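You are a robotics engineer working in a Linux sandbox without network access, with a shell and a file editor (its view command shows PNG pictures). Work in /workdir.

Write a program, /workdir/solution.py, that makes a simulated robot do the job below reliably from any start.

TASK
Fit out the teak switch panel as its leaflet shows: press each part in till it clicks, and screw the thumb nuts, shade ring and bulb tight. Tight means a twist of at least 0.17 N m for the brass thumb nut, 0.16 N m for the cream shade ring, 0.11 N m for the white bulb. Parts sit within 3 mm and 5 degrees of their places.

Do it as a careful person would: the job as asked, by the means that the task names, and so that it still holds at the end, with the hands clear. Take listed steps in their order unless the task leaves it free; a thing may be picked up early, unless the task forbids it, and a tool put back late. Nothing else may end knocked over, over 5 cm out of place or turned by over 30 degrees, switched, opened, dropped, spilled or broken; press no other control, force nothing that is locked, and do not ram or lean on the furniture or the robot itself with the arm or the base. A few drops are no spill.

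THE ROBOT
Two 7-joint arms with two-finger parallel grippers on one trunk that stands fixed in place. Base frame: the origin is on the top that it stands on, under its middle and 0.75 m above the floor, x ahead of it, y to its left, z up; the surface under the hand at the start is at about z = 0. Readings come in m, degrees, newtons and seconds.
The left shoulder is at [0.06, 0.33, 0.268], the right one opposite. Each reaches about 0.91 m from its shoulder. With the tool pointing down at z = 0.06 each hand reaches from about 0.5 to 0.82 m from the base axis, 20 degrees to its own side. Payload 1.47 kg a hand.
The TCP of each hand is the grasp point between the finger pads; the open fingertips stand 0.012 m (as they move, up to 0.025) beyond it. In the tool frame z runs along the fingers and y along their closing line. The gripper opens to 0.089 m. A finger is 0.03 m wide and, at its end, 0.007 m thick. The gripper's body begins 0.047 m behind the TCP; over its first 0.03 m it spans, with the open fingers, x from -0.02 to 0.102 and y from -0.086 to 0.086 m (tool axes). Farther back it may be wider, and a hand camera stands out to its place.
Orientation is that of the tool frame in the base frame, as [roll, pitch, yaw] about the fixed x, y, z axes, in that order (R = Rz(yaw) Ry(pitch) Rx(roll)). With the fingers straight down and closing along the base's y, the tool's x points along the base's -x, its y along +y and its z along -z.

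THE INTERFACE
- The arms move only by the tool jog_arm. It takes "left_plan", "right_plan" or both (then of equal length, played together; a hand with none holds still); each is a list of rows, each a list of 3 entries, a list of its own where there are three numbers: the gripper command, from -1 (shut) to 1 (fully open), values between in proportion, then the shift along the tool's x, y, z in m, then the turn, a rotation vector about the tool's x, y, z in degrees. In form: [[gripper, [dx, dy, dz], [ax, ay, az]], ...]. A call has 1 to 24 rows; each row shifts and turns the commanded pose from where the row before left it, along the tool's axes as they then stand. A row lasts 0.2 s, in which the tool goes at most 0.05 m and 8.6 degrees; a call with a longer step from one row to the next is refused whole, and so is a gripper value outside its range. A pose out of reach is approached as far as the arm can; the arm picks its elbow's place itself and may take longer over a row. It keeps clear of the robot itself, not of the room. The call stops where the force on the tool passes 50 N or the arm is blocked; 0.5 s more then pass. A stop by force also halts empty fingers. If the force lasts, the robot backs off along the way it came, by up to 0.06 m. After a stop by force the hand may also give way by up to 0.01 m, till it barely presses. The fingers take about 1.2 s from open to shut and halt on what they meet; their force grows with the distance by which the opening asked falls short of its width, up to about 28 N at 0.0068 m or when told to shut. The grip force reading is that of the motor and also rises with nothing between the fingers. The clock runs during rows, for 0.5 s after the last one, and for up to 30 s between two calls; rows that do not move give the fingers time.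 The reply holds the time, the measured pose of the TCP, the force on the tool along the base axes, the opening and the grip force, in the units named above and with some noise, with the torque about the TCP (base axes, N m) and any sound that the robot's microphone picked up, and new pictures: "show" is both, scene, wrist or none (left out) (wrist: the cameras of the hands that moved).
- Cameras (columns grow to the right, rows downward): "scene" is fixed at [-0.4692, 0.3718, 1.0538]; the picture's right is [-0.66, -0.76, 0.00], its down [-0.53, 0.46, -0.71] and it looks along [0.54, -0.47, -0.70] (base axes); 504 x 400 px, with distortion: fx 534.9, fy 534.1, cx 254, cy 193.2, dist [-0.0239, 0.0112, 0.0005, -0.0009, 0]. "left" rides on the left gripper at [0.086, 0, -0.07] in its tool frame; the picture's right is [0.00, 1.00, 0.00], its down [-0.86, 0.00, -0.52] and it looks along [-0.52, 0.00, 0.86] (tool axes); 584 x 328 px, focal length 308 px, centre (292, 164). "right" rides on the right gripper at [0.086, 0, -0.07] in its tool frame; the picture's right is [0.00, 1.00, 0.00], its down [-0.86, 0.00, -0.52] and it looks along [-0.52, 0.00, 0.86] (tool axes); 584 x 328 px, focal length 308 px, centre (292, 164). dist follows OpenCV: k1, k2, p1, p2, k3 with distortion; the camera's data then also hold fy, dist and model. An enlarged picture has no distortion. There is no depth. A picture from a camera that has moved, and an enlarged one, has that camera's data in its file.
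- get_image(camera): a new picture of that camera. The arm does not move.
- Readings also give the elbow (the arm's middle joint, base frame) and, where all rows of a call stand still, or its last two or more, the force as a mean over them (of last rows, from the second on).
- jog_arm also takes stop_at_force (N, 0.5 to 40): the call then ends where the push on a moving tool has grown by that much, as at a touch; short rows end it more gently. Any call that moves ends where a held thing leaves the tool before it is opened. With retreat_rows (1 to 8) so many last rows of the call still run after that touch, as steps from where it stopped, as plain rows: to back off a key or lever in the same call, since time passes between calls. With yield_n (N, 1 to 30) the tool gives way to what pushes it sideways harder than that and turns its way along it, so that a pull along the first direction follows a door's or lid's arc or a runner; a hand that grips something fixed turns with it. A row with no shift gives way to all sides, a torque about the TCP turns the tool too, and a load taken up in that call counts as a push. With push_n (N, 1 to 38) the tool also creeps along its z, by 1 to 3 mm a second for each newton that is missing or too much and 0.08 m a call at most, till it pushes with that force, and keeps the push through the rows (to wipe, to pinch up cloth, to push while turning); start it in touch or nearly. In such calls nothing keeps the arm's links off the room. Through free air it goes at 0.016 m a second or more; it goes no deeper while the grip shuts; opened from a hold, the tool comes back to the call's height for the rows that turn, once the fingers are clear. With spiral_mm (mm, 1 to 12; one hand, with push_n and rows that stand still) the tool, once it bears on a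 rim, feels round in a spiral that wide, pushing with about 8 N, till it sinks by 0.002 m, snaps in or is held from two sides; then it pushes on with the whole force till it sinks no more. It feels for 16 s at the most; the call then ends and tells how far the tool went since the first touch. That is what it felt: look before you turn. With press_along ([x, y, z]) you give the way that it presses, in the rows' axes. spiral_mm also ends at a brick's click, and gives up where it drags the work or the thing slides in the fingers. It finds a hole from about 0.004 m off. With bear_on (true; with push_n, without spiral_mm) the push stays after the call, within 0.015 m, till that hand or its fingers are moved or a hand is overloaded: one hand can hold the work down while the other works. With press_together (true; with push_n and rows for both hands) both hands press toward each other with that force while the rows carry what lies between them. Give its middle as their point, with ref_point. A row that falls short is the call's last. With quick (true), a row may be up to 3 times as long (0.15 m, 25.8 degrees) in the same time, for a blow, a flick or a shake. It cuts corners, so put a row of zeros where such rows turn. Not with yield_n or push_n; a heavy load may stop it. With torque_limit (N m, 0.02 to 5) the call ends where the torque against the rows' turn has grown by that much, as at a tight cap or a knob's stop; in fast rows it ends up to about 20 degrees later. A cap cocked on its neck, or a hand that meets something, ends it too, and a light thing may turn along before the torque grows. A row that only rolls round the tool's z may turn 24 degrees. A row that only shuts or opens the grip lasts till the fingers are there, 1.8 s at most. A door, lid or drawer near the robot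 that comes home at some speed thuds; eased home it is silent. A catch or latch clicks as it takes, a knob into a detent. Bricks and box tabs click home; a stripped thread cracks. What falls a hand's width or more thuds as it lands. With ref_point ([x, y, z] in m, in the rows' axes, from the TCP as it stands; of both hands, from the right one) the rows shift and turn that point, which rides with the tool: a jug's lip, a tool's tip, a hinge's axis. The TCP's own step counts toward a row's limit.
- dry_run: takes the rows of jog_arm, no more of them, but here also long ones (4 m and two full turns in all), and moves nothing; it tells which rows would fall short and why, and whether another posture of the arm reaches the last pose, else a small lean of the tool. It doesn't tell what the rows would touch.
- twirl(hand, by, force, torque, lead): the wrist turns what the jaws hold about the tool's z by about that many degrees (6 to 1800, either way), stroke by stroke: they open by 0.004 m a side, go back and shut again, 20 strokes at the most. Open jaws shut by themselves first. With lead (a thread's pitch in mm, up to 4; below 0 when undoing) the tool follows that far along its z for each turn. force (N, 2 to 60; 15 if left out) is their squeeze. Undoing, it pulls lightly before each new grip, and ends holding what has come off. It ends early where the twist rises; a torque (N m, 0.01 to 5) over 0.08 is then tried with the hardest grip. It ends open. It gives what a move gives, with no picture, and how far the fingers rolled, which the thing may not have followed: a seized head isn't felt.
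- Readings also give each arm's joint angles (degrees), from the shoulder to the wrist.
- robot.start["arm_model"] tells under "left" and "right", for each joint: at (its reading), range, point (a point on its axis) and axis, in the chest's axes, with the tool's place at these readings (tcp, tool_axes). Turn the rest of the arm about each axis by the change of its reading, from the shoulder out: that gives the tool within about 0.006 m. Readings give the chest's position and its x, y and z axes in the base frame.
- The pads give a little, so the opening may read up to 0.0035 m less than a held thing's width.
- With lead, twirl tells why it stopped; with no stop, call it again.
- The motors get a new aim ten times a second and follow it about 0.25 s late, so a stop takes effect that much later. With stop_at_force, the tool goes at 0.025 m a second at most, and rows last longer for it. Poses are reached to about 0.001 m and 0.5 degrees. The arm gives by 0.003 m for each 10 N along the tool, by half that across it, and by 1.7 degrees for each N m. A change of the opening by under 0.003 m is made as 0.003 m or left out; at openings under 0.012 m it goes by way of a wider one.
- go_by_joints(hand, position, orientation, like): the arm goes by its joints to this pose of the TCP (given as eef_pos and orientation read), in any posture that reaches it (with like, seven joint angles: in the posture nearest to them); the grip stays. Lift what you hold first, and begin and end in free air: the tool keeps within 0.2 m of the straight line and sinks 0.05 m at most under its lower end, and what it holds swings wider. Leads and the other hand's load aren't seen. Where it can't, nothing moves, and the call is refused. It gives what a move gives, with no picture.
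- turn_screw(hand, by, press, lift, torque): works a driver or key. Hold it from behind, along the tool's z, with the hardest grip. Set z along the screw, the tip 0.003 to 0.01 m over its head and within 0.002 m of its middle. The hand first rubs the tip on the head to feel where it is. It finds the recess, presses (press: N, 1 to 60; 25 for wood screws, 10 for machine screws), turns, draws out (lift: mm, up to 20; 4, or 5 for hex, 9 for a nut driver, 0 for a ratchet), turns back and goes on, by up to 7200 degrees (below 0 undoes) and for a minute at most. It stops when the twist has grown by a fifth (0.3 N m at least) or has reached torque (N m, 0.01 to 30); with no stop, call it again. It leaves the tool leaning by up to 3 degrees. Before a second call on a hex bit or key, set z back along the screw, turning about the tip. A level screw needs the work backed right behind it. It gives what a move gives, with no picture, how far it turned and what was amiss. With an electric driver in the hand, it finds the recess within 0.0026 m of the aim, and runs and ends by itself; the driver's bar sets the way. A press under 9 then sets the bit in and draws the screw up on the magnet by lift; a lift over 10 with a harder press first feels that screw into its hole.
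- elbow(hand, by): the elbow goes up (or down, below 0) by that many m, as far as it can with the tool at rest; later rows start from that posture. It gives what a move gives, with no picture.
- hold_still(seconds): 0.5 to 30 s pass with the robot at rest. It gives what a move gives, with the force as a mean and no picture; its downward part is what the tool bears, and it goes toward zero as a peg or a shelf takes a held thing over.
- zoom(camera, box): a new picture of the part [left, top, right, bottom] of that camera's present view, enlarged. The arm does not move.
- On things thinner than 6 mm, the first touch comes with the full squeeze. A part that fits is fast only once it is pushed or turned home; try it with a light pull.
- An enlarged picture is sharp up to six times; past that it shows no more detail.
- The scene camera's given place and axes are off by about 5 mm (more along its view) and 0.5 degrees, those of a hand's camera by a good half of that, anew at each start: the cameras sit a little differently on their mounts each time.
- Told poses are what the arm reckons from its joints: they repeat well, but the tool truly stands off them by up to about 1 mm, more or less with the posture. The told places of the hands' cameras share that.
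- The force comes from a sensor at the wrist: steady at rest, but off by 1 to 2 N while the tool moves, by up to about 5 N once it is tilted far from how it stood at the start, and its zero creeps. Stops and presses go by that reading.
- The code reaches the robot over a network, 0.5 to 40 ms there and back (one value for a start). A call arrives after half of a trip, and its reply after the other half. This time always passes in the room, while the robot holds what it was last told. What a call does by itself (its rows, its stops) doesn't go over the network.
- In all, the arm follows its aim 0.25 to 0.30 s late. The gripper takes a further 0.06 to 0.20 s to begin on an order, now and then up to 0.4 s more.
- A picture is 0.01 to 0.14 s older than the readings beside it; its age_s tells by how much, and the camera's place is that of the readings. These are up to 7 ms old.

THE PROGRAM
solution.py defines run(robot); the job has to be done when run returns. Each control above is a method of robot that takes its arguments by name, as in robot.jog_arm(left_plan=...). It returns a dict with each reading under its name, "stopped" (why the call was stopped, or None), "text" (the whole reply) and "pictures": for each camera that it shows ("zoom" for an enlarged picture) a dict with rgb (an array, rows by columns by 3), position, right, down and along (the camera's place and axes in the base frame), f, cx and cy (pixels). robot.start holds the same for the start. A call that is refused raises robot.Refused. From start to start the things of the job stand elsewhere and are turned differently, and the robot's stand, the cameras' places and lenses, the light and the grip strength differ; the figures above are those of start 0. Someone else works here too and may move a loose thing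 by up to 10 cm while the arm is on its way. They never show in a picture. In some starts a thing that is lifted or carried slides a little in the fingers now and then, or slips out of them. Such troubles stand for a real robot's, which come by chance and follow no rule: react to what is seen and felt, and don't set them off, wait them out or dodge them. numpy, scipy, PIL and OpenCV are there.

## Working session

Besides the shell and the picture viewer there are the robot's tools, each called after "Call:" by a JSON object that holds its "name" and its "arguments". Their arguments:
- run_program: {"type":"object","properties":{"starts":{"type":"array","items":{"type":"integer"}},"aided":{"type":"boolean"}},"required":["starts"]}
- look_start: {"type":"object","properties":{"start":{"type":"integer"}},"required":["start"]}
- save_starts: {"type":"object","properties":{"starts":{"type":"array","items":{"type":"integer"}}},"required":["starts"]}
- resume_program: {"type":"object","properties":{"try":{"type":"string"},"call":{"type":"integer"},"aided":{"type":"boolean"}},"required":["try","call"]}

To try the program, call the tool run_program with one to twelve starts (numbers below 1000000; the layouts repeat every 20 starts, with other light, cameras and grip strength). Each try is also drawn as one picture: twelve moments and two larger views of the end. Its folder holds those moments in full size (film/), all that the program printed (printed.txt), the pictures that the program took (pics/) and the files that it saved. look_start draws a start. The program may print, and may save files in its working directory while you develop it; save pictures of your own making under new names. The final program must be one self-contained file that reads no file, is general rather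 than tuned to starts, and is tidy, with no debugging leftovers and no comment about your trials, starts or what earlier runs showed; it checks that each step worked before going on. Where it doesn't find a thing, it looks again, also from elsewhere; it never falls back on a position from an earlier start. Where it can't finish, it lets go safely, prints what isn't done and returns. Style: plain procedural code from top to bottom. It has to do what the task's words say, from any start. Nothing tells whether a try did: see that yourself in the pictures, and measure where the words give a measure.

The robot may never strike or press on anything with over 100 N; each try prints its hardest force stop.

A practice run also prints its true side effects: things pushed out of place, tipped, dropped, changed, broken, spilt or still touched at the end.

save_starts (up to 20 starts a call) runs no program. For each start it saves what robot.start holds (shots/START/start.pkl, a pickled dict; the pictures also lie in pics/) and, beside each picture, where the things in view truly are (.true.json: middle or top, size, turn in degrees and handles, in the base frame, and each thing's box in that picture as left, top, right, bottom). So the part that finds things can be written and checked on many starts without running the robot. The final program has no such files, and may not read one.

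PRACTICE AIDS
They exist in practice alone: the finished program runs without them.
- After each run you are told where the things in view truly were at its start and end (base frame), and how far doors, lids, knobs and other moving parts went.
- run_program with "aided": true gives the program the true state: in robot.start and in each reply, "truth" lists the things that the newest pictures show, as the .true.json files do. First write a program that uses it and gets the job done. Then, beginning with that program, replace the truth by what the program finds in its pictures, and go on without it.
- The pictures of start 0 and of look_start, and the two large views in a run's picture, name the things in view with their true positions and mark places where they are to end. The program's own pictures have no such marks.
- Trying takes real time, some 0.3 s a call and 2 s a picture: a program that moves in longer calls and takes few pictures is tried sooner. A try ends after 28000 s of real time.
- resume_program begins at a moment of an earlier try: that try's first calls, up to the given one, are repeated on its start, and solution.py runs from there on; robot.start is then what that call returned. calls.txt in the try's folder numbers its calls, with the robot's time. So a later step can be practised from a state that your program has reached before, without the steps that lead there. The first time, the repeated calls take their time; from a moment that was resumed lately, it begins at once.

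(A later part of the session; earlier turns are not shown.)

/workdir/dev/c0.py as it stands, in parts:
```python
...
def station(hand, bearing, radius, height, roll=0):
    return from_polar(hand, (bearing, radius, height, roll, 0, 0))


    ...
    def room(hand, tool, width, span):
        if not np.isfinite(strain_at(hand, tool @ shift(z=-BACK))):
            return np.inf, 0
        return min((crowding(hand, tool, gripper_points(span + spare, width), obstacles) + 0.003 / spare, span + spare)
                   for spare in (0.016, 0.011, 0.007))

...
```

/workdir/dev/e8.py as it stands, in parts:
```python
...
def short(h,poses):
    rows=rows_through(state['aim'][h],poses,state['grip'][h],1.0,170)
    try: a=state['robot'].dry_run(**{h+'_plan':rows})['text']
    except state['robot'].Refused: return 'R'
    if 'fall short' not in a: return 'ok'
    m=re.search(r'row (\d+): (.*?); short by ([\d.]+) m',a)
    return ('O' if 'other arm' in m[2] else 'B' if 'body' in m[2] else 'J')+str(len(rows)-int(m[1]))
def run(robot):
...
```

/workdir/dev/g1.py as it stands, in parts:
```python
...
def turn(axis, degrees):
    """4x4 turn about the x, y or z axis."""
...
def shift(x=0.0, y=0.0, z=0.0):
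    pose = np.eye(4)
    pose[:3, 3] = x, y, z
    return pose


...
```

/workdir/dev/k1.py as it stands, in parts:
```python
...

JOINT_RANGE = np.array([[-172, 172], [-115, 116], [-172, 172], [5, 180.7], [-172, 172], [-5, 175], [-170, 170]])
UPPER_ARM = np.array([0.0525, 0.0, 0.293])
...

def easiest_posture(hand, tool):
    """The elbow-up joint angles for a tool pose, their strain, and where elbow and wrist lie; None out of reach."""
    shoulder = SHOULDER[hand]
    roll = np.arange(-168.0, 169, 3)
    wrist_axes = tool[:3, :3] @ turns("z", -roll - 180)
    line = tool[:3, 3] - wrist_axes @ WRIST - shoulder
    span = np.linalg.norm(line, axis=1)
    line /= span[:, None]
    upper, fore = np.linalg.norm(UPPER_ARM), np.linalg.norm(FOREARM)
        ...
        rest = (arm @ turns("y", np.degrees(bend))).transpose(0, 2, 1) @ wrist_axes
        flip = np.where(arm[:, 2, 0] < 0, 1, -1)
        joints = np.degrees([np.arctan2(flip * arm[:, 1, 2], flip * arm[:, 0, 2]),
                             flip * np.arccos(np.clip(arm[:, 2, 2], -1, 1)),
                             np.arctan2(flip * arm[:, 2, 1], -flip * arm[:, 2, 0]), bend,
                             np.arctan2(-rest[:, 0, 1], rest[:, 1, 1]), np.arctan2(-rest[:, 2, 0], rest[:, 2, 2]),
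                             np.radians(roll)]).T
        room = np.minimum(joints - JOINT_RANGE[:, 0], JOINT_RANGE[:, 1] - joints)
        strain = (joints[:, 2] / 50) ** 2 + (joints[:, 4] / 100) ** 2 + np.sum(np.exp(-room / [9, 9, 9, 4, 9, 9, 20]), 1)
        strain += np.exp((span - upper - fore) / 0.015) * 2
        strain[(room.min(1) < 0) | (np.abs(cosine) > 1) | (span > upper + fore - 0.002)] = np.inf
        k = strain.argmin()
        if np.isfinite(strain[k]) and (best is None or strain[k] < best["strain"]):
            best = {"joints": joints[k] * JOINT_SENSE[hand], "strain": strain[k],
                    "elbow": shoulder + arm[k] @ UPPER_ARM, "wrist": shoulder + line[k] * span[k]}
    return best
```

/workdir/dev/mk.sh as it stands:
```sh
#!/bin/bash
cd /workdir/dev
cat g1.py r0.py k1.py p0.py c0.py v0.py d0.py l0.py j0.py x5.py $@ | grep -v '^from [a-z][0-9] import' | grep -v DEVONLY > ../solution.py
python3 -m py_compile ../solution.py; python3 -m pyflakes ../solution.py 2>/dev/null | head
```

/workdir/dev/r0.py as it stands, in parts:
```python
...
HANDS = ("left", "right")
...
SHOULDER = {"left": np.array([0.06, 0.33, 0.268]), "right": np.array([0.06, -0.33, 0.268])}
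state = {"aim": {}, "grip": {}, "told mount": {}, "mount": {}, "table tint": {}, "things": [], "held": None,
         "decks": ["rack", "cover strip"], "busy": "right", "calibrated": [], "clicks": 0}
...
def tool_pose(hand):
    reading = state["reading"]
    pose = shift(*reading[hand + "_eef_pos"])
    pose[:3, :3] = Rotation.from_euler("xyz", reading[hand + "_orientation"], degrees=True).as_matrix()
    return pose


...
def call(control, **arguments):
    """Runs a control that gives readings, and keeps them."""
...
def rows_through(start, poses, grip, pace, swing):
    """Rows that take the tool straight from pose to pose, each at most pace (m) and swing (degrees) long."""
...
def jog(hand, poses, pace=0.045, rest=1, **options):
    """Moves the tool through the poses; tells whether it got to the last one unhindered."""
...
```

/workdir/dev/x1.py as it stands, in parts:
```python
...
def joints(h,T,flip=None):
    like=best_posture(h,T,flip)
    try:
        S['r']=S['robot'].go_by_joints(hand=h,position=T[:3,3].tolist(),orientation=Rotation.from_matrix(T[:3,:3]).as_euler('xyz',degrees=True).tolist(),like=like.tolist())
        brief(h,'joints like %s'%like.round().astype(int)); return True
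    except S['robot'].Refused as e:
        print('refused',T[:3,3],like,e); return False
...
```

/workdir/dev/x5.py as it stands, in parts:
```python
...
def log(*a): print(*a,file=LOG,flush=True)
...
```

```bash
cd /workdir/dev; python3 - <<'E'
def sub(f,a,b,n=1):
    s=open(f).read(); assert s.count(a)>=1,(f,a); open(f,'w').write(s.replace(a,b) if n==0 else s.replace(a,b,n))
sub('k1.py','[-5, 175], [-170, 170]])','[-92, 175], [-170, 170]])')
sub('k1.py','def easiest_posture(hand, tool):','def easiest_posture(hand, tool, flipped=False):')
sub('k1.py','''        strain = (joints[:, 2] / 50) ** 2 + (joints[:, 4] / 100) ** 2 + np.sum(np.exp(-room / [9, 9, 9, 4, 9, 9, 20]), 1)
''','''        room[:, 5] = np.minimum(room[:, 5], 5 + (-joints[:, 5] if flipped else joints[:, 5]))
        strain = (joints[:, 2] / 50) ** 2 + ((np.abs(joints[:, 4]) - 160 * flipped) / 100) ** 2
        strain += np.sum(np.exp(-room / [9, 9, 9, 4, 9, 9, 20]), 1)
''')
E
cat > a.py <<'E'
from rec import *
for r,z in ((0.27,0.36),(0.27,0.25),(0.12,0.035),(0.156,0.085),(0.156,0.2),(0.19,0.085),(0.3,0.035),(0.45,0.035),(0.55,0.035)):
  for a in (0,90):
    p=easiest_posture('right',station('right',0,r,z,a),True); print(r,z,a,p and (p['joints'].round(),round(p['strain'],1)),end=' ')
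  print()
for r in (0.45,0.5,0.55): print(easiest_posture('right',station('right',-85,r,0.28,0))['joints'].round())
E
OMP_NUM_THREADS=1 python3 a.py
```

```text
0.27 0.36 0 (array([  80.,  -27.,  -54.,  108.,  159.,  -89., -150.]), 2.4) 0.27 0.36 90 (array([ -55.,  -16.,   42.,  107., -169.,  -85.,   75.]), 1.9) 
0.27 0.25 0 (array([  90.,  -39.,  -61.,  127.,  146.,  -77., -135.]), 1.9) 0.27 0.25 90 (array([ -54.,  -15.,   45.,  124., -168.,  -67.,   75.]), 1.6) 
0.12 0.035 0 (array([  52.,  -18.,  -37.,  171.,  155.,  -26., -141.]), 1.1) 0.12 0.035 90 (array([ -42.,  -16.,   31.,  170., -160.,  -25.,   60.]), 0.8) 
0.156 0.085 0 (array([  54.,  -24.,  -41.,  162.,  155.,  -40., -144.]), 1.1) 0.156 0.085 90 (array([ -44.,  -21.,   33.,  161., -161.,  -38.,   63.]), 0.8) 
0.156 0.2 0 (array([  61.,  -44.,  -34.,  152.,  155.,  -68., -135.]), 0.9) 0.156 0.2 90 (array([ -51.,  -40.,   30.,  152., -160.,  -66.,   54.]), 0.7) 
0.19 0.085 0 (array([  65.,  -19.,  -53.,  156.,  155.,  -39., -147.]), 1.6) 0.19 0.085 90 (array([ -45.,  -13.,   39.,  154., -166.,  -36.,   72.]), 1.2) 
0.3 0.035 0 (array([ -31.,   19.,   38.,  134.,  158.,  -33., -156.]), 1.3) 0.3 0.035 90 (array([  24.,   18.,  -29.,  133., -164.,  -32.,   72.]), 0.8) 
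0.45 0.035 0 (array([ -22.,   43.,   33.,   97.,  151.,  -50., -156.]), 1.0) 0.45 0.035 90 (array([  16.,   41.,  -25.,   96., -158.,  -48.,   72.]), 0.5) 
0.55 0.035 0 (array([ -12.,   64.,   30.,   55.,  150.,  -67., -165.]), 1.7) 0.55 0.035 90 (array([   9.,   64.,  -24.,   54., -156.,  -66.,   78.]), 0.9) 
[-85.  -5.   0. 114.   0.  71.   0.]
[-85.   4.  -0. 103.   0.  72.   0.]
[-85.  14.  -0.  90.   0.  75.   0.]
```

```bash
cd /workdir/dev; cat > x6.py <<'E'
import re
def run(robot):
    state.update(robot=robot, reading=robot.start)
    for hand in HANDS:
        state["aim"][hand], state["grip"][hand] = tool_pose(hand), 0.0
    def goj(hand,pose,flipped=False):
        try:
            call("go_by_joints", hand=hand, position=pose[:3, 3].tolist(), like=easiest_posture(hand, pose,flipped)["joints"].tolist(),
             orientation=Rotation.from_matrix(pose[:3, :3]).as_euler("xyz", degrees=True).tolist())
        except robot.Refused as e: log("REFUSED",e)
    def dry(hand,poses):
        rows = rows_through(state["aim"][hand], poses, state["grip"][hand], 1.0, 170)
        t=robot.dry_run(**{hand + "_plan": rows})["text"]
        m=re.search(r'\(row (\d+): the arm (.*?); short by (\S+) m and (\S+)',t)
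        return (int(m[1]),m[2][-10:],float(m[3]),float(m[4])) if m else None
    goj("left",station("left",85,0.52,0.3,0))
    goj("right",station("right",0,0.27,0.33,0))
    goj("right",station("right",0,0.23,0.26,60),True)
    for z in (0.035,0.085,0.15,0.25):
        log("OWN flipped",z,[(a,(lambda d:d and (d[0],d[1],round(0.05+d[2],3)))(dry("right",[station("right",0,0.25,z,a),station("right",0,0.05,z,a)]))) for a in (-20,0,45,90,115,135,170)])
    jog("right",[station("right",0,0.2,0.2,60),station("right",0,0.156,0.13,60)])
    for a in (-15,110,-15,110,-15,110):
        jog("right",[station("right",0,0.156,0.13,a)])
    jog("right",[station("right",0,0.23,0.26,60)])
    goj("right",station("right",0,0.27,0.33,0))
    for z in (0.035,0.085,0.15,0.25):
        log("OWN",z,[(a,(lambda d:d and (d[0],d[1],round(0.05+d[2],3)))(dry("right",[station("right",0,0.28,z,a),station("right",0,0.05,z,a)]))) for a in (0,45,90,135,165)])
    for pb in (-85,-130):
        goj("right",station("right",pb,0.52,0.3,0))
        goj("left",station("left",-45,0.4,0.25,0))
        for b in (0,30,60,90):
            for z in (0.035,0.085,0.18):
                res=[]
                for a in (0,90,-90):
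                    ps=[shift(*SHOULDER["right"][:2],z)@turn("z",b)@shift(r)@turn("z",a)@turn("x",180) for r in (0.27,0.05)]
                    d=dry("left",ps); res.append((a,d and (d[0],d[1],round(0.05+d[2],3))))
                log("OTHER",pb,b,z,res)
        goj("left",station("left",85,0.52,0.3,0))
E
./mk.sh x6.py
```

```text
(no output)
```

Call:
{"name": "run_program", "arguments": {"starts": [6], "aided": true}}

```text
start 6: the program ran to its end; ended at 64 s after 138 calls; force stops 0; side effects: none; picture: runs/024_start6/film.png
truly, at the start (base frame, m): teak board middle [0.257, -0.239, 0.034], turned -87.0 degrees; cream cover strip middle [0.397, -0.239, 0.005], turned -94.0 degrees; red indicator module middle [0.256, 0.079, 0.022], turned 20.0 degrees; white switch module middle [0.314, 0.053, 0.022], turned 16.0 degrees; white switch module middle [0.417, 0.11, 0.022], turned -164.0 degrees; brown switch module middle [0.073, -0.111, 0.022], turned -17.0 degrees; white switch module middle [0.342, 0.128, 0.022], turned 101.0 degrees; brown switch module middle [0.102, 0.207, 0.022], turned 37.0 degrees; brass thumb nut middle [0.406, 0.047, 0.009], turned 21.0 degrees; brass thumb nut middle [0.307, -0.033, 0.009], turned -107.0 degrees; porcelain fuse carrier middle [0.042, 0.097, 0.022], turned -99.0 degrees; porcelain fuse carrier middle [0.18, 0.012, 0.022], turned -114.0 degrees; white socket module middle [0.502, -0.631, 0.015], turned -157.0 degrees; brown socket module middle [0.082, -0.231, 0.015], turned -123.0 degrees; black charger middle [0.312, -0.53, 0.011], turned 157.0 degrees; green night light middle [0.395, -0.411, 0.031], turned 158.0 degrees
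truly, at the end (base frame, m): teak board middle [0.257, -0.239, 0.034], turned -87.0 degrees; cream cover strip middle [0.397, -0.239, 0.005], turned -94.0 degrees; red indicator module middle [0.256, 0.079, 0.022], turned 20.0 degrees; white switch module middle [0.314, 0.053, 0.022], turned 16.0 degrees; white switch module middle [0.417, 0.11, 0.022], turned -164.0 degrees; brown switch module middle [0.073, -0.111, 0.022], turned -17.0 degrees; white switch module middle [0.342, 0.128, 0.022], turned 101.0 degrees; brown switch module middle [0.102, 0.207, 0.022], turned 37.0 degrees; black bell push module middle [0.289, 0.219, 0.022], turned 56.0 degrees; brass thumb nut middle [0.406, 0.047, 0.009], turned 21.0 degrees; brass thumb nut middle [0.307, -0.033, 0.009], turned -107.0 degrees; porcelain fuse carrier middle [0.042, 0.097, 0.022], turned -99.0 degrees; porcelain fuse carrier middle [0.18, 0.012, 0.022], turned -114.0 degrees; white socket module middle [0.502, -0.631, 0.015], turned -157.0 degrees; brown socket module middle [0.082, -0.231, 0.015], turned -123.0 degrees; black charger middle [0.312, -0.53, 0.011], turned 157.0 degrees
```

```bash
cd /workdir; cat runs/024_start6/log.txt | sed "s/'//g; s/ T [^g]*g/ g/; s/other arm/O/g; s/bots body/B/g" | cut -c1-260
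```

```text
  t4 go_ l 104.8 848.0 300.0 | 179.9 -0.1 85.0 F -0.3 0.2 0.0 g 0.0888 0.0 q -78 8 -7 96 1 76 -1   
  t8 go_ r 330.5 -329.9 330.1 | -179.9 0.0 0.0 F 0.5 0.0 0.4 g 0.0888 0.1 q 0 -41 -0 135 0 86 0   
  t14 go_ r 289.6 -329.8 260.0 | 179.8 0.2 60.0 F -0.1 0.0 0.6 g 0.0888 0.1 q -54 -26 38 131 -164 -71 96   
OWN flipped 0.035 [(-20, (2, "B", 0.175)), (0, (2, "B", 0.169)), (45, (2, "B", 0.163)), (90, (2, "B", 0.165)), (115, (2, "B", 0.16)), (135, (2, "B", 0.159)), (170, (2, "B", 0.188))]
OWN flipped 0.085 [(-20, (2, "B", 0.15)), (0, (2, "B", 0.159)), (45, (2, "B", 0.162)), (90, (2, "B", 0.16)), (115, (2, "B", 0.148)), (135, (2, "B", 0.137)), (170, (2, "B", 0.178))]
OWN flipped 0.15 [(-20, (2, "B", 0.187)), (0, (2, "B", 0.14)), (45, (2, "B", 0.125)), (90, (2, "B", 0.148)), (115, (2, "B", 0.149)), (135, (2, "B", 0.18)), (170, (2, "B", 0.18))]
OWN flipped 0.25 [(-20, (2, "B", 0.134)), (0, (2, "B", 0.098)), (45, (2, "B", 0.138)), (90, (2, "B", 0.139)), (115, (2, "B", 0.129)), (135, (2, "B", 0.122)), (170, (2, "B", 0.145))]
  t16 jog r 215.6 -329.5 129.7 | -179.9 -0.3 60.1 F 0.0 0.2 0.1 g 0.0444 0.0 q -44 -30 30 159 -161 -49 90   
  t19 jog r 216.3 -329.5 130.5 | -179.8 0.1 -15.1 F 0.2 0.2 0.6 g 0.0444 0.1 q -47 -30 32 159 -159 -50 163   
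  t22 jog r 216.5 -329.2 130.0 | -179.9 -0.4 110.0 F -0.3 0.2 0.2 g 0.0444 0.1 q -16 -24 11 157 -174 -47 60   
  t26 jog r 215.9 -329.5 130.0 | -179.7 0.0 -14.8 F 0.1 0.4 0.1 g 0.0444 0.1 q -47 -31 32 159 -159 -50 162   
  t30 jog r 216.1 -329.9 129.9 | 179.8 -0.3 110.1 F -0.1 0.1 0.6 g 0.0444 0.0 q -15 -24 11 158 -174 -46 60   
  t34 jog r 216.4 -329.5 130.0 | -179.9 0.0 -15.1 F 0.0 0.2 0.4 g 0.0444 0.1 q -49 -31 33 159 -158 -50 161   
  t37 jog r 216.0 -329.5 130.2 | 180.0 -0.4 110.0 F 0.1 0.1 -0.1 g 0.0444 0.0 q -16 -24 11 157 -173 -47 59   
  t39 jog r 290.3 -329.6 260.0 | -179.6 -0.3 59.9 F -0.1 0.1 0.3 g 0.0444 0.0 q -34 -20 25 130 -171 -69 106   
  t44 go_ r 330.2 -329.6 330.3 | 180.0 -0.1 0.0 F 0.0 0.4 -0.1 g 0.0444 0.0 q 0 -41 -0 135 -0 86 0   
OWN 0.035 [(0, None), (45, None), (90, None), (135, None), (165, (2, "B", 0.195))]
OWN 0.085 [(0, None), (45, None), (90, None), (135, None), (165, (2, "B", 0.175))]
OWN 0.15 [(0, (2, "B", 0.128)), (45, (2, "B", 0.123)), (90, (2, "B", 0.142)), (135, (2, "B", 0.125)), (165, (2, "B", 0.168))]
OWN 0.25 [(0, (2, "B", 0.087)), (45, (2, "B", 0.105)), (90, (2, "B", 0.139)), (135, (2, "B", 0.119)), (165, (2, "B", 0.129))]
  t47 go_ r 103.7 -848.5 300.3 | -180.0 0.1 -84.9 F -0.3 0.1 0.4 g 0.0444 0.1 q -81 8 -4 95 1 77 -1   
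  t50 go_ l 342.6 47.0 250.2 | -179.7 0.2 -44.8 F -0.2 0.2 0.1 g 0.0888 0.1 q 45 -14 0 128 -0 66 0   
OTHER -85 0 0.035 [(0, (2,  O, 0.182)), (90, (2,  O, 0.201)), (-90, (2,  O, 0.192))]
OTHER -85 0 0.085 [(0, (2,  O, 0.196)), (90, (2,  O, 0.2)), (-90, (2,  O, 0.193))]
OTHER -85 0 0.18 [(0, (1,  stretched, 0.058)), (90, (1,  stretched, 0.058)), (-90, (1,  stretched, 0.057))]
OTHER -85 30 0.035 [(0, (2,  O, 0.165)), (90, (2,  O, 0.164)), (-90, (2,  O, 0.165))]
OTHER -85 30 0.085 [(0, (2,  O, 0.165)), (90, (2,  O, 0.165)), (-90, (2,  O, 0.179))]
OTHER -85 30 0.18 [(0, (2,  O, 0.186)), (90, (2,  O, 0.211)), (-90, (2,  O, 0.211))]
OTHER -85 60 0.035 [(0, (2,  O, 0.12)), (90, (2, "B", 0.156)), (-90, (2, "B", 0.156))]
OTHER -85 60 0.085 [(0, (2,  O, 0.124)), (90, (2, "B", 0.152)), (-90, (2, "B", 0.152))]
OTHER -85 60 0.18 [(0, (2,  O, 0.142)), (90, (2,  O, 0.166)), (-90, (2,  O, 0.166))]
OTHER -85 90 0.035 [(0, (1, "B", 0.094)), (90, (1, "B", 0.071)), (-90, (1, "B", 0.061))]
OTHER -85 90 0.085 [(0, (2, "B", 0.124)), (90, (2, "B", 0.152)), (-90, (2, "B", 0.152))]
OTHER -85 90 0.18 [(0, (2,  O, 0.124)), (90, (2,  O, 0.15)), (-90, (2,  O, 0.15))]
  t54 go_ l 105.0 848.1 299.4 | 179.9 0.2 84.8 F -0.6 0.0 -0.1 g 0.0888 0.0 q -82 8 -3 95 1 77 -1   
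  t56 go_ r -273.5 -728.9 300.0 | -180.0 0.1 -129.8 F 0.1 0.2 0.1 g 0.0444 0.0 q -127 8 -3 95 0 77 -0   
  t59 go_ l 342.0 47.0 249.9 | -179.8 0.0 -45.1 F -0.7 -0.1 -0.2 g 0.0888 0.1 q 45 -14 0 128 -0 66 0   
OTHER -130 0 0.035 [(0, (2,  O, 0.145)), (90, (2, "B", 0.164)), (-90, (2, "B", 0.164))]
OTHER -130 0 0.085 [(0, (2,  O, 0.145)), (90, (2, "B", 0.16)), (-90, (2,  O, 0.159))]
OTHER -130 0 0.18 [(0, (1,  stretched, 0.06)), (90, (1,  stretched, 0.059)), (-90, (1,  stretched, 0.06))]
OTHER -130 30 0.035 [(0, (2, "B", 0.126)), (90, (2, "B", 0.161)), (-90, (2, "B", 0.161))]
OTHER -130 30 0.085 [(0, (2,  O, 0.124)), (90, (2, "B", 0.156)), (-90, (2, "B", 0.156))]
OTHER -130 30 0.18 [(0, (2,  O, 0.131)), (90, (2,  O, 0.153)), (-90, (2,  O, 0.153))]
OTHER -130 60 0.035 [(0, (2, "B", 0.12)), (90, (2, "B", 0.156)), (-90, (2, "B", 0.156))]
OTHER -130 60 0.085 [(0, (2,  O, 0.126)), (90, (2, "B", 0.152)), (-90, (2, "B", 0.152))]
OTHER -130 60 0.18 [(0, (2,  O, 0.13)), (90, (2,  O, 0.156)), (-90, (2,  O, 0.156))]
OTHER -130 90 0.035 [(0, (1, "B", 0.093)), (90, (1, "B", 0.07)), (-90, (1, "B", 0.06))]
OTHER -130 90 0.085 [(0, (2,  O, 0.124)), (90, (2, "B", 0.153)), (-90, (2, "B", 0.153))]
OTHER -130 90 0.18 [(0, (2,  O, 0.135)), (90, (2,  O, 0.163)), (-90, (2,  O, 0.163))]
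  t64 go_ l 106.5 848.1 299.6 | -179.9 0.2 84.9 F -0.4 0.3 0.1 g 0.0888 0.1 q -78 8 -7 95 1 77 -1   
```

```bash
cd /workdir/dev; wc -l g1.py r0.py k1.py p0.py c0.py v0.py d0.py l0.py j0.py x5.py; cat mk.sh; cat g1.py r0.py k1.py
```

```text
   124 g1.py
   144 r0.py
    56 k1.py
   158 p0.py
   367 c0.py
   184 v0.py
   296 d0.py
   223 l0.py
   491 j0.py
    24 x5.py
  2067 total
#!/bin/bash
cd /workdir/dev
cat g1.py r0.py k1.py p0.py c0.py v0.py d0.py l0.py j0.py x5.py $@ | grep -v '^from [a-z][0-9] import' | grep -v DEVONLY > ../solution.py
python3 -m py_compile ../solution.py; python3 -m pyflakes ../solution.py 2>/dev/null | head
import functools
import heapq
import itertools

import cv2
import numpy as np
from scipy.optimize import least_squares
from scipy.spatial import ConvexHull
from scipy.spatial.transform import Rotation

MM = 0.001
UP = np.array([0.0, 0.0, 1.0])

# ---------------------------------------------------------------- poses


def turn(axis, degrees):
    """4x4 turn about the x, y or z axis."""
    pose = np.eye(4)
    i, j = {"x": (1, 2), "y": (2, 0), "z": (0, 1)}[axis]
    c, s = np.cos(np.radians(degrees)), np.sin(np.radians(degrees))
    pose[i, i], pose[i, j], pose[j, i], pose[j, j] = c, -s, s, c
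    return pose


def shift(x=0.0, y=0.0, z=0.0):
    pose = np.eye(4)
    pose[:3, 3] = x, y, z
    return pose


def step_pose(step):
    """Pose from three shifts (m) and a rotation vector (rad)."""
    pose = shift(*step[:3])
    pose[:3, :3] = cv2.Rodrigues(np.array(step[3:], float))[0]
    return pose


def pose_step(pose):
    return np.r_[pose[:3, 3], Rotation.from_matrix(pose[:3, :3]).as_rotvec()]


def inverse(pose):
    back = np.eye(4)
    back[:3, :3] = pose[:3, :3].T
    back[:3, 3] = -pose[:3, :3].T @ pose[:3, 3]
    return back


def carried(pose, points):
    return np.asarray(points) @ pose[:3, :3].T + pose[:3, 3]


def apart(a, b):
    """Distance (m) and angle (degrees) between two poses."""
    cosine = (np.sum(a[:3, :3] * b[:3, :3]) - 1) / 2
    return np.linalg.norm(a[:3, 3] - b[:3, 3]), np.degrees(np.arccos(np.clip(cosine, -1, 1)))


def heading(direction):
    return np.degrees(np.arctan2(direction[1], direction[0]))


# ---------------------------------------------------------------- shapes (given in mm)


def oblong(width, depth, z, radius=0.01, x=0.0, y=0.0):
    angles = np.radians([0, 45, 90] if radius > 0.5 else [45])
    points = []
    for quarter, (sx, sy) in enumerate([(1, 1), (-1, 1), (-1, -1), (1, -1)]):
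        for a in angles + quarter * np.pi / 2:
            points.append([x + sx * (width / 2 - radius) + radius * np.cos(a),
                           y + sy * (depth / 2 - radius) + radius * np.sin(a), z])
    return np.array(points) * MM


def circle(radius, z, x=0.0, y=0.0):
    a = np.linspace(0, 2 * np.pi, 24 if radius > 4.5 else 12, endpoint=False)
    return np.stack([x + radius * np.cos(a), y + radius * np.sin(a), z + 0 * a], 1) * MM


def block(width, depth, low, high, radius=2.0, bevels=(0.0, 0.0), taper=0.0):
    """Corner points of a block with rounded uprights and bevelled lower and upper rims."""
    levels = [(low, bevels[0]), (low + bevels[0], 0), (high - bevels[1], taper), (high, taper + bevels[1])]
    return np.vstack([oblong(width - 2 * less, depth - 2 * less, z, max(radius - less + taper, 0.6))
                      for z, less in levels])


def turned(profile, x=0.0, y=0.0):
    """Corner points of a round body from (radius, height) pairs."""
    return np.vstack([circle(radius, z, x, y) for radius, z in profile])


def convex_body(points):
    """Faces and edges of the hull of some points; each edge knows the normals on its two sides."""
    hull = ConvexHull(points)
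    normals = hull.equations[:, :3]
    edges = []
    for face, (corners, neighbours) in enumerate(zip(hull.simplices, hull.neighbors)):
        for k, other in enumerate(neighbours):
            if other > face and normals[face] @ normals[other] < 0.99999:
                edges.append([points[corners[k - 1]], points[corners[k - 2]], normals[face], normals[other]])
    return {"points": points[hull.vertices], "planes": np.unique(hull.equations.round(6), axis=0),
            "edges": np.array(edges)}


def make_shape(bodies, marks=()):
    """A shape of convex bodies; marks are closed outlines, anticlockwise as seen from outside."""
    bodies = [convex_body(points) for points in bodies]
    edges = [body["edges"] for body in bodies]
    for outline in marks:
        following = np.roll(outline, -1, 0)
        normal = np.cross(outline, following).sum(0)
        normal = np.tile(normal / np.linalg.norm(normal), (len(outline), 1))
        edges.append(np.stack([outline, following, normal, normal], 1))
    edges = np.vstack(edges)
    bend = np.sum(edges[:, 2] * edges[:, 3], 1)
    points = np.vstack([body["points"] for body in bodies])
    middle = (points.min(0) + points.max(0)) / 2
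    return {"bodies": bodies, "marks": marks, "edges": edges, "sharp": (bend < 0.4) | (bend > 0.99999),
            "points": points, "low": points.min(0), "high": points.max(0), "middle": middle, "radius": np.linalg.norm(points - middle, axis=1).max()}


def log(*a): pass  # DEVONLY
from g1 import *

# ---------------------------------------------------------------- moving the arms

HANDS = ("left", "right")
WIDEST = 0.0887
SHOULDER = {"left": np.array([0.06, 0.33, 0.268]), "right": np.array([0.06, -0.33, 0.268])}
state = {"aim": {}, "grip": {}, "told mount": {}, "mount": {}, "table tint": {}, "things": [], "held": None,
         "decks": ["rack", "cover strip"], "busy": "right", "calibrated": [], "clicks": 0}


class Setback(Exception):
    """Something didn't go as meant; the step is tried again from a fresh look."""


def tool_pose(hand):
    reading = state["reading"]
    pose = shift(*reading[hand + "_eef_pos"])
    pose[:3, :3] = Rotation.from_euler("xyz", reading[hand + "_orientation"], degrees=True).as_matrix()
    return pose


def finger_gap(hand):
    return state["reading"][hand + "_finger_gap"]


def tip_reach(gap):
    """How far the fingertips stand beyond the TCP at this opening."""
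    return np.sqrt(0.055 ** 2 - (0.0355 - (WIDEST - gap) / 2) ** 2) - 0.030


def raised(pose, height):
    return shift(z=height) @ pose


def call(control, **arguments):
    """Runs a control that gives readings, and keeps them."""
    state["reading"] = getattr(state["robot"], control)(**arguments)
    state["clicks"] += any(line.startswith("heard") and ("snap" in line or "click" in line)
                           for line in state["reading"]["text"].splitlines())
    for hand in HANDS:
        distance, angle = apart(state["aim"][hand], tool_pose(hand))
        if distance > 0.002 or angle > 1.2:
            state["aim"][hand] = tool_pose(hand)
    trace(control, arguments)  # DEV
    return state["reading"]


def rows_through(start, poses, grip, pace, swing):
    """Rows that take the tool straight from pose to pose, each at most pace (m) and swing (degrees) long."""
    rows = []
    for goal in poses:
        step = pose_step(inverse(start) @ goal)
        count = int(max(1, np.ceil(np.linalg.norm(step[:3]) / pace), np.ceil(np.degrees(np.linalg.norm(step[3:])) / swing)))
        for done in range(count):
            along = Rotation.from_rotvec(-step[3:] * done / count).apply(step[:3]) / count
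            rows.append([grip, along.tolist(), (np.degrees(step[3:]) / count).tolist()])
        start = goal
    return rows


def still_rows(hand, count):
    return [[state["grip"][hand], [0.0, 0.0, 0.0], [0.0, 0.0, 0.0]]] * count


def jog(hand, poses, pace=0.045, rest=1, **options):
    """Moves the tool through the poses; tells whether it got to the last one unhindered."""
    rows = rows_through(state["aim"][hand], poses, state["grip"][hand], pace, 8.4) + still_rows(hand, rest)
    state["aim"][hand] = poses[-1]
    for first in range(0, len(rows), 24):
        reply = call("jog_arm", **{hand + "_plan": rows[first:first + 24]}, **options)
        if reply["stopped"]:
            state["aim"][hand] = tool_pose(hand)
            return False
        state["aim"][hand] = poses[-1]
    distance, angle = apart(poses[-1], tool_pose(hand))
    if (distance > 0.002 or angle > 1.2) and not options:
        hold(hand)
        distance, angle = apart(poses[-1], tool_pose(hand))
        log("SETTLE", distance, angle)  # DEV
    if distance > 0.003 or angle > 2:
        state["aim"][hand] = tool_pose(hand)
        return False
    return True


def hold(hand, count=2, **options):
    reply = call("jog_arm", **{hand + "_plan": still_rows(hand, count)}, **options)
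    if options:
        state["aim"][hand] = tool_pose(hand)
    return reply


def grip_command(opening):
    return float(np.clip(2 * opening / WIDEST - 1, -1, 1))


def set_fingers(hand, opening):
    state["grip"][hand] = grip_command(opening)
    return hold(hand, 1)


def in_reach(hand, poses):
    """Asks the robot whether the tool can go straight through these poses."""
    rows = rows_through(state["aim"][hand], poses, state["grip"][hand], 1.0, 170)
    try:
        answer = state["robot"].dry_run(**{hand + "_plan": rows})["text"]
    except state["robot"].Refused:
        return False
    if "fall short" in answer: log("   dry", answer[:200])  # DEV
    return "fall short" not in answer


def polar(hand, pose):
    """A tool pose as bearing, radius and height from the shoulder's column, roll, and lean."""
    out = pose[:2, 3] - SHOULDER[hand][:2]
    bearing = heading(out)
    axes = (turn("z", -bearing) @ pose @ turn("x", 180))[:3, :3]
    lean = np.cross(UP, axes[:, 2])
    lean *= np.arccos(np.clip(axes[2, 2], -1, 1)) / (np.linalg.norm(lean) + 1e-12)
    roll = heading(Rotation.from_rotvec(-lean).apply(axes[:, 0]))
    return np.array([bearing, np.linalg.norm(out), pose[2, 3], roll, lean[0], lean[1]])


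def from_polar(hand, values):
    bearing, radius, height, roll, lean_x, lean_y = values
    column = shift(*SHOULDER[hand][:2], height) @ turn("z", bearing)
    return column @ step_pose([radius, 0, 0, lean_x, lean_y, 0]) @ turn("z", roll) @ turn("x", 180)


def route(hand, start, goal, height, radii):
    """Poses from start to goal: straight up, round the shoulder's column, and straight down."""
    first, last = polar(hand, start), polar(hand, goal)
    if abs(first[3]) > 150 and start is state["aim"][hand]:
        wound = state["reading"][hand + "_joint angles"][6] * (1 if hand == "left" else -1)
        first[3] += 360 * np.round((wound - first[3]) / 360)
    first[2], last[2] = max(first[2], height), max(last[2], height)
    stops = [first]
    steps = int(max(abs(last[0] - first[0]) / 30, abs(last[3] - first[3]) / 100))
    for share in np.arange(1, steps + 1) / (steps + 1):
        stops.append(first + share * (last - first))
        stops[-1][1] = np.clip(stops[-1][1], *radii)
    poses = [from_polar(hand, values) for values in stops + [last]]
    return poses[int(start[2, 3] >= height):len(poses) - int(goal[2, 3] >= height)] + [goal]
from r0 import *

# ---------------------------------------------------------------- the arm's postures

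JOINT_RANGE = np.array([[-172, 172], [-115, 116], [-172, 172], [5, 180.7], [-172, 172], [-92, 175], [-170, 170]])
UPPER_ARM = np.array([0.0525, 0.0, 0.293])
FOREARM = np.array([-0.0775, 0.0, 0.3425])
WRIST = np.array([-0.076, 0.0, 0.247])
JOINT_SENSE = {"left": np.array([-1, 1, -1, 1, -1, 1, -1]), "right": np.ones(7)}


def turns(axis, degrees):
    return Rotation.from_euler(axis, np.reshape(degrees, (-1, 1)), degrees=True).as_matrix()


def easiest_posture(hand, tool, flipped=False):
    """The elbow-up joint angles for a tool pose, their strain, and where elbow and wrist lie; None out of reach."""
    shoulder = SHOULDER[hand]
    roll = np.arange(-168.0, 169, 3)
    wrist_axes = tool[:3, :3] @ turns("z", -roll - 180)
    line = tool[:3, 3] - wrist_axes @ WRIST - shoulder
    span = np.linalg.norm(line, axis=1)
    line /= span[:, None]
    upper, fore = np.linalg.norm(UPPER_ARM), np.linalg.norm(FOREARM)
    crook = np.arctan2(UPPER_ARM[0], UPPER_ARM[2]) - np.arctan2(FOREARM[0], FOREARM[2])
    bend = np.arccos(np.clip((span ** 2 - upper ** 2 - fore ** 2) / (2 * upper * fore), -1, 1)) + crook
    inner = UPPER_ARM + turns("y", np.degrees(bend)) @ FOREARM
    lean = np.arctan2(inner[:, 0], inner[:, 2])
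    along = np.sum(wrist_axes[:, :, 1] * line, 1)
    side = wrist_axes[:, :, 1] - along[:, None] * line
    size = np.linalg.norm(side, axis=1) + 1e-9
    side /= size[:, None]
    cosine = -along / size / np.tan(bend - lean)
    best = None
    for way in (1, -1):
        sine = way * np.sqrt(np.clip(1 - cosine ** 2, 0, 1))
        normal = side * np.clip(cosine, -1, 1)[:, None] + np.cross(line, side) * sine[:, None]
        arm = np.stack([normal, np.cross(line, normal), line], 2) @ turns("y", -np.degrees(lean))
        rest = (arm @ turns("y", np.degrees(bend))).transpose(0, 2, 1) @ wrist_axes
        flip = np.where(arm[:, 2, 0] < 0, 1, -1)
        joints = np.degrees([np.arctan2(flip * arm[:, 1, 2], flip * arm[:, 0, 2]),
                             flip * np.arccos(np.clip(arm[:, 2, 2], -1, 1)),
                             np.arctan2(flip * arm[:, 2, 1], -flip * arm[:, 2, 0]), bend,
                             np.arctan2(-rest[:, 0, 1], rest[:, 1, 1]), np.arctan2(-rest[:, 2, 0], rest[:, 2, 2]),
                             np.radians(roll)]).T
        room = np.minimum(joints - JOINT_RANGE[:, 0], JOINT_RANGE[:, 1] - joints)
        room[:, 5] = np.minimum(room[:, 5], 5 + (-joints[:, 5] if flipped else joints[:, 5]))
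        strain = (joints[:, 2] / 50) ** 2 + ((np.abs(joints[:, 4]) - 160 * flipped) / 100) ** 2
        strain += np.sum(np.exp(-room / [9, 9, 9, 4, 9, 9, 20]), 1)
        strain += np.exp((span - upper - fore) / 0.015) * 2
        strain[(room.min(1) < 0) | (np.abs(cosine) > 1) | (span > upper + fore - 0.002)] = np.inf
        k = strain.argmin()
        if np.isfinite(strain[k]) and (best is None or strain[k] < best["strain"]):
            best = {"joints": joints[k] * JOINT_SENSE[hand], "strain": strain[k],
                    "elbow": shoulder + arm[k] @ UPPER_ARM, "wrist": shoulder + line[k] * span[k]}
    return best
```

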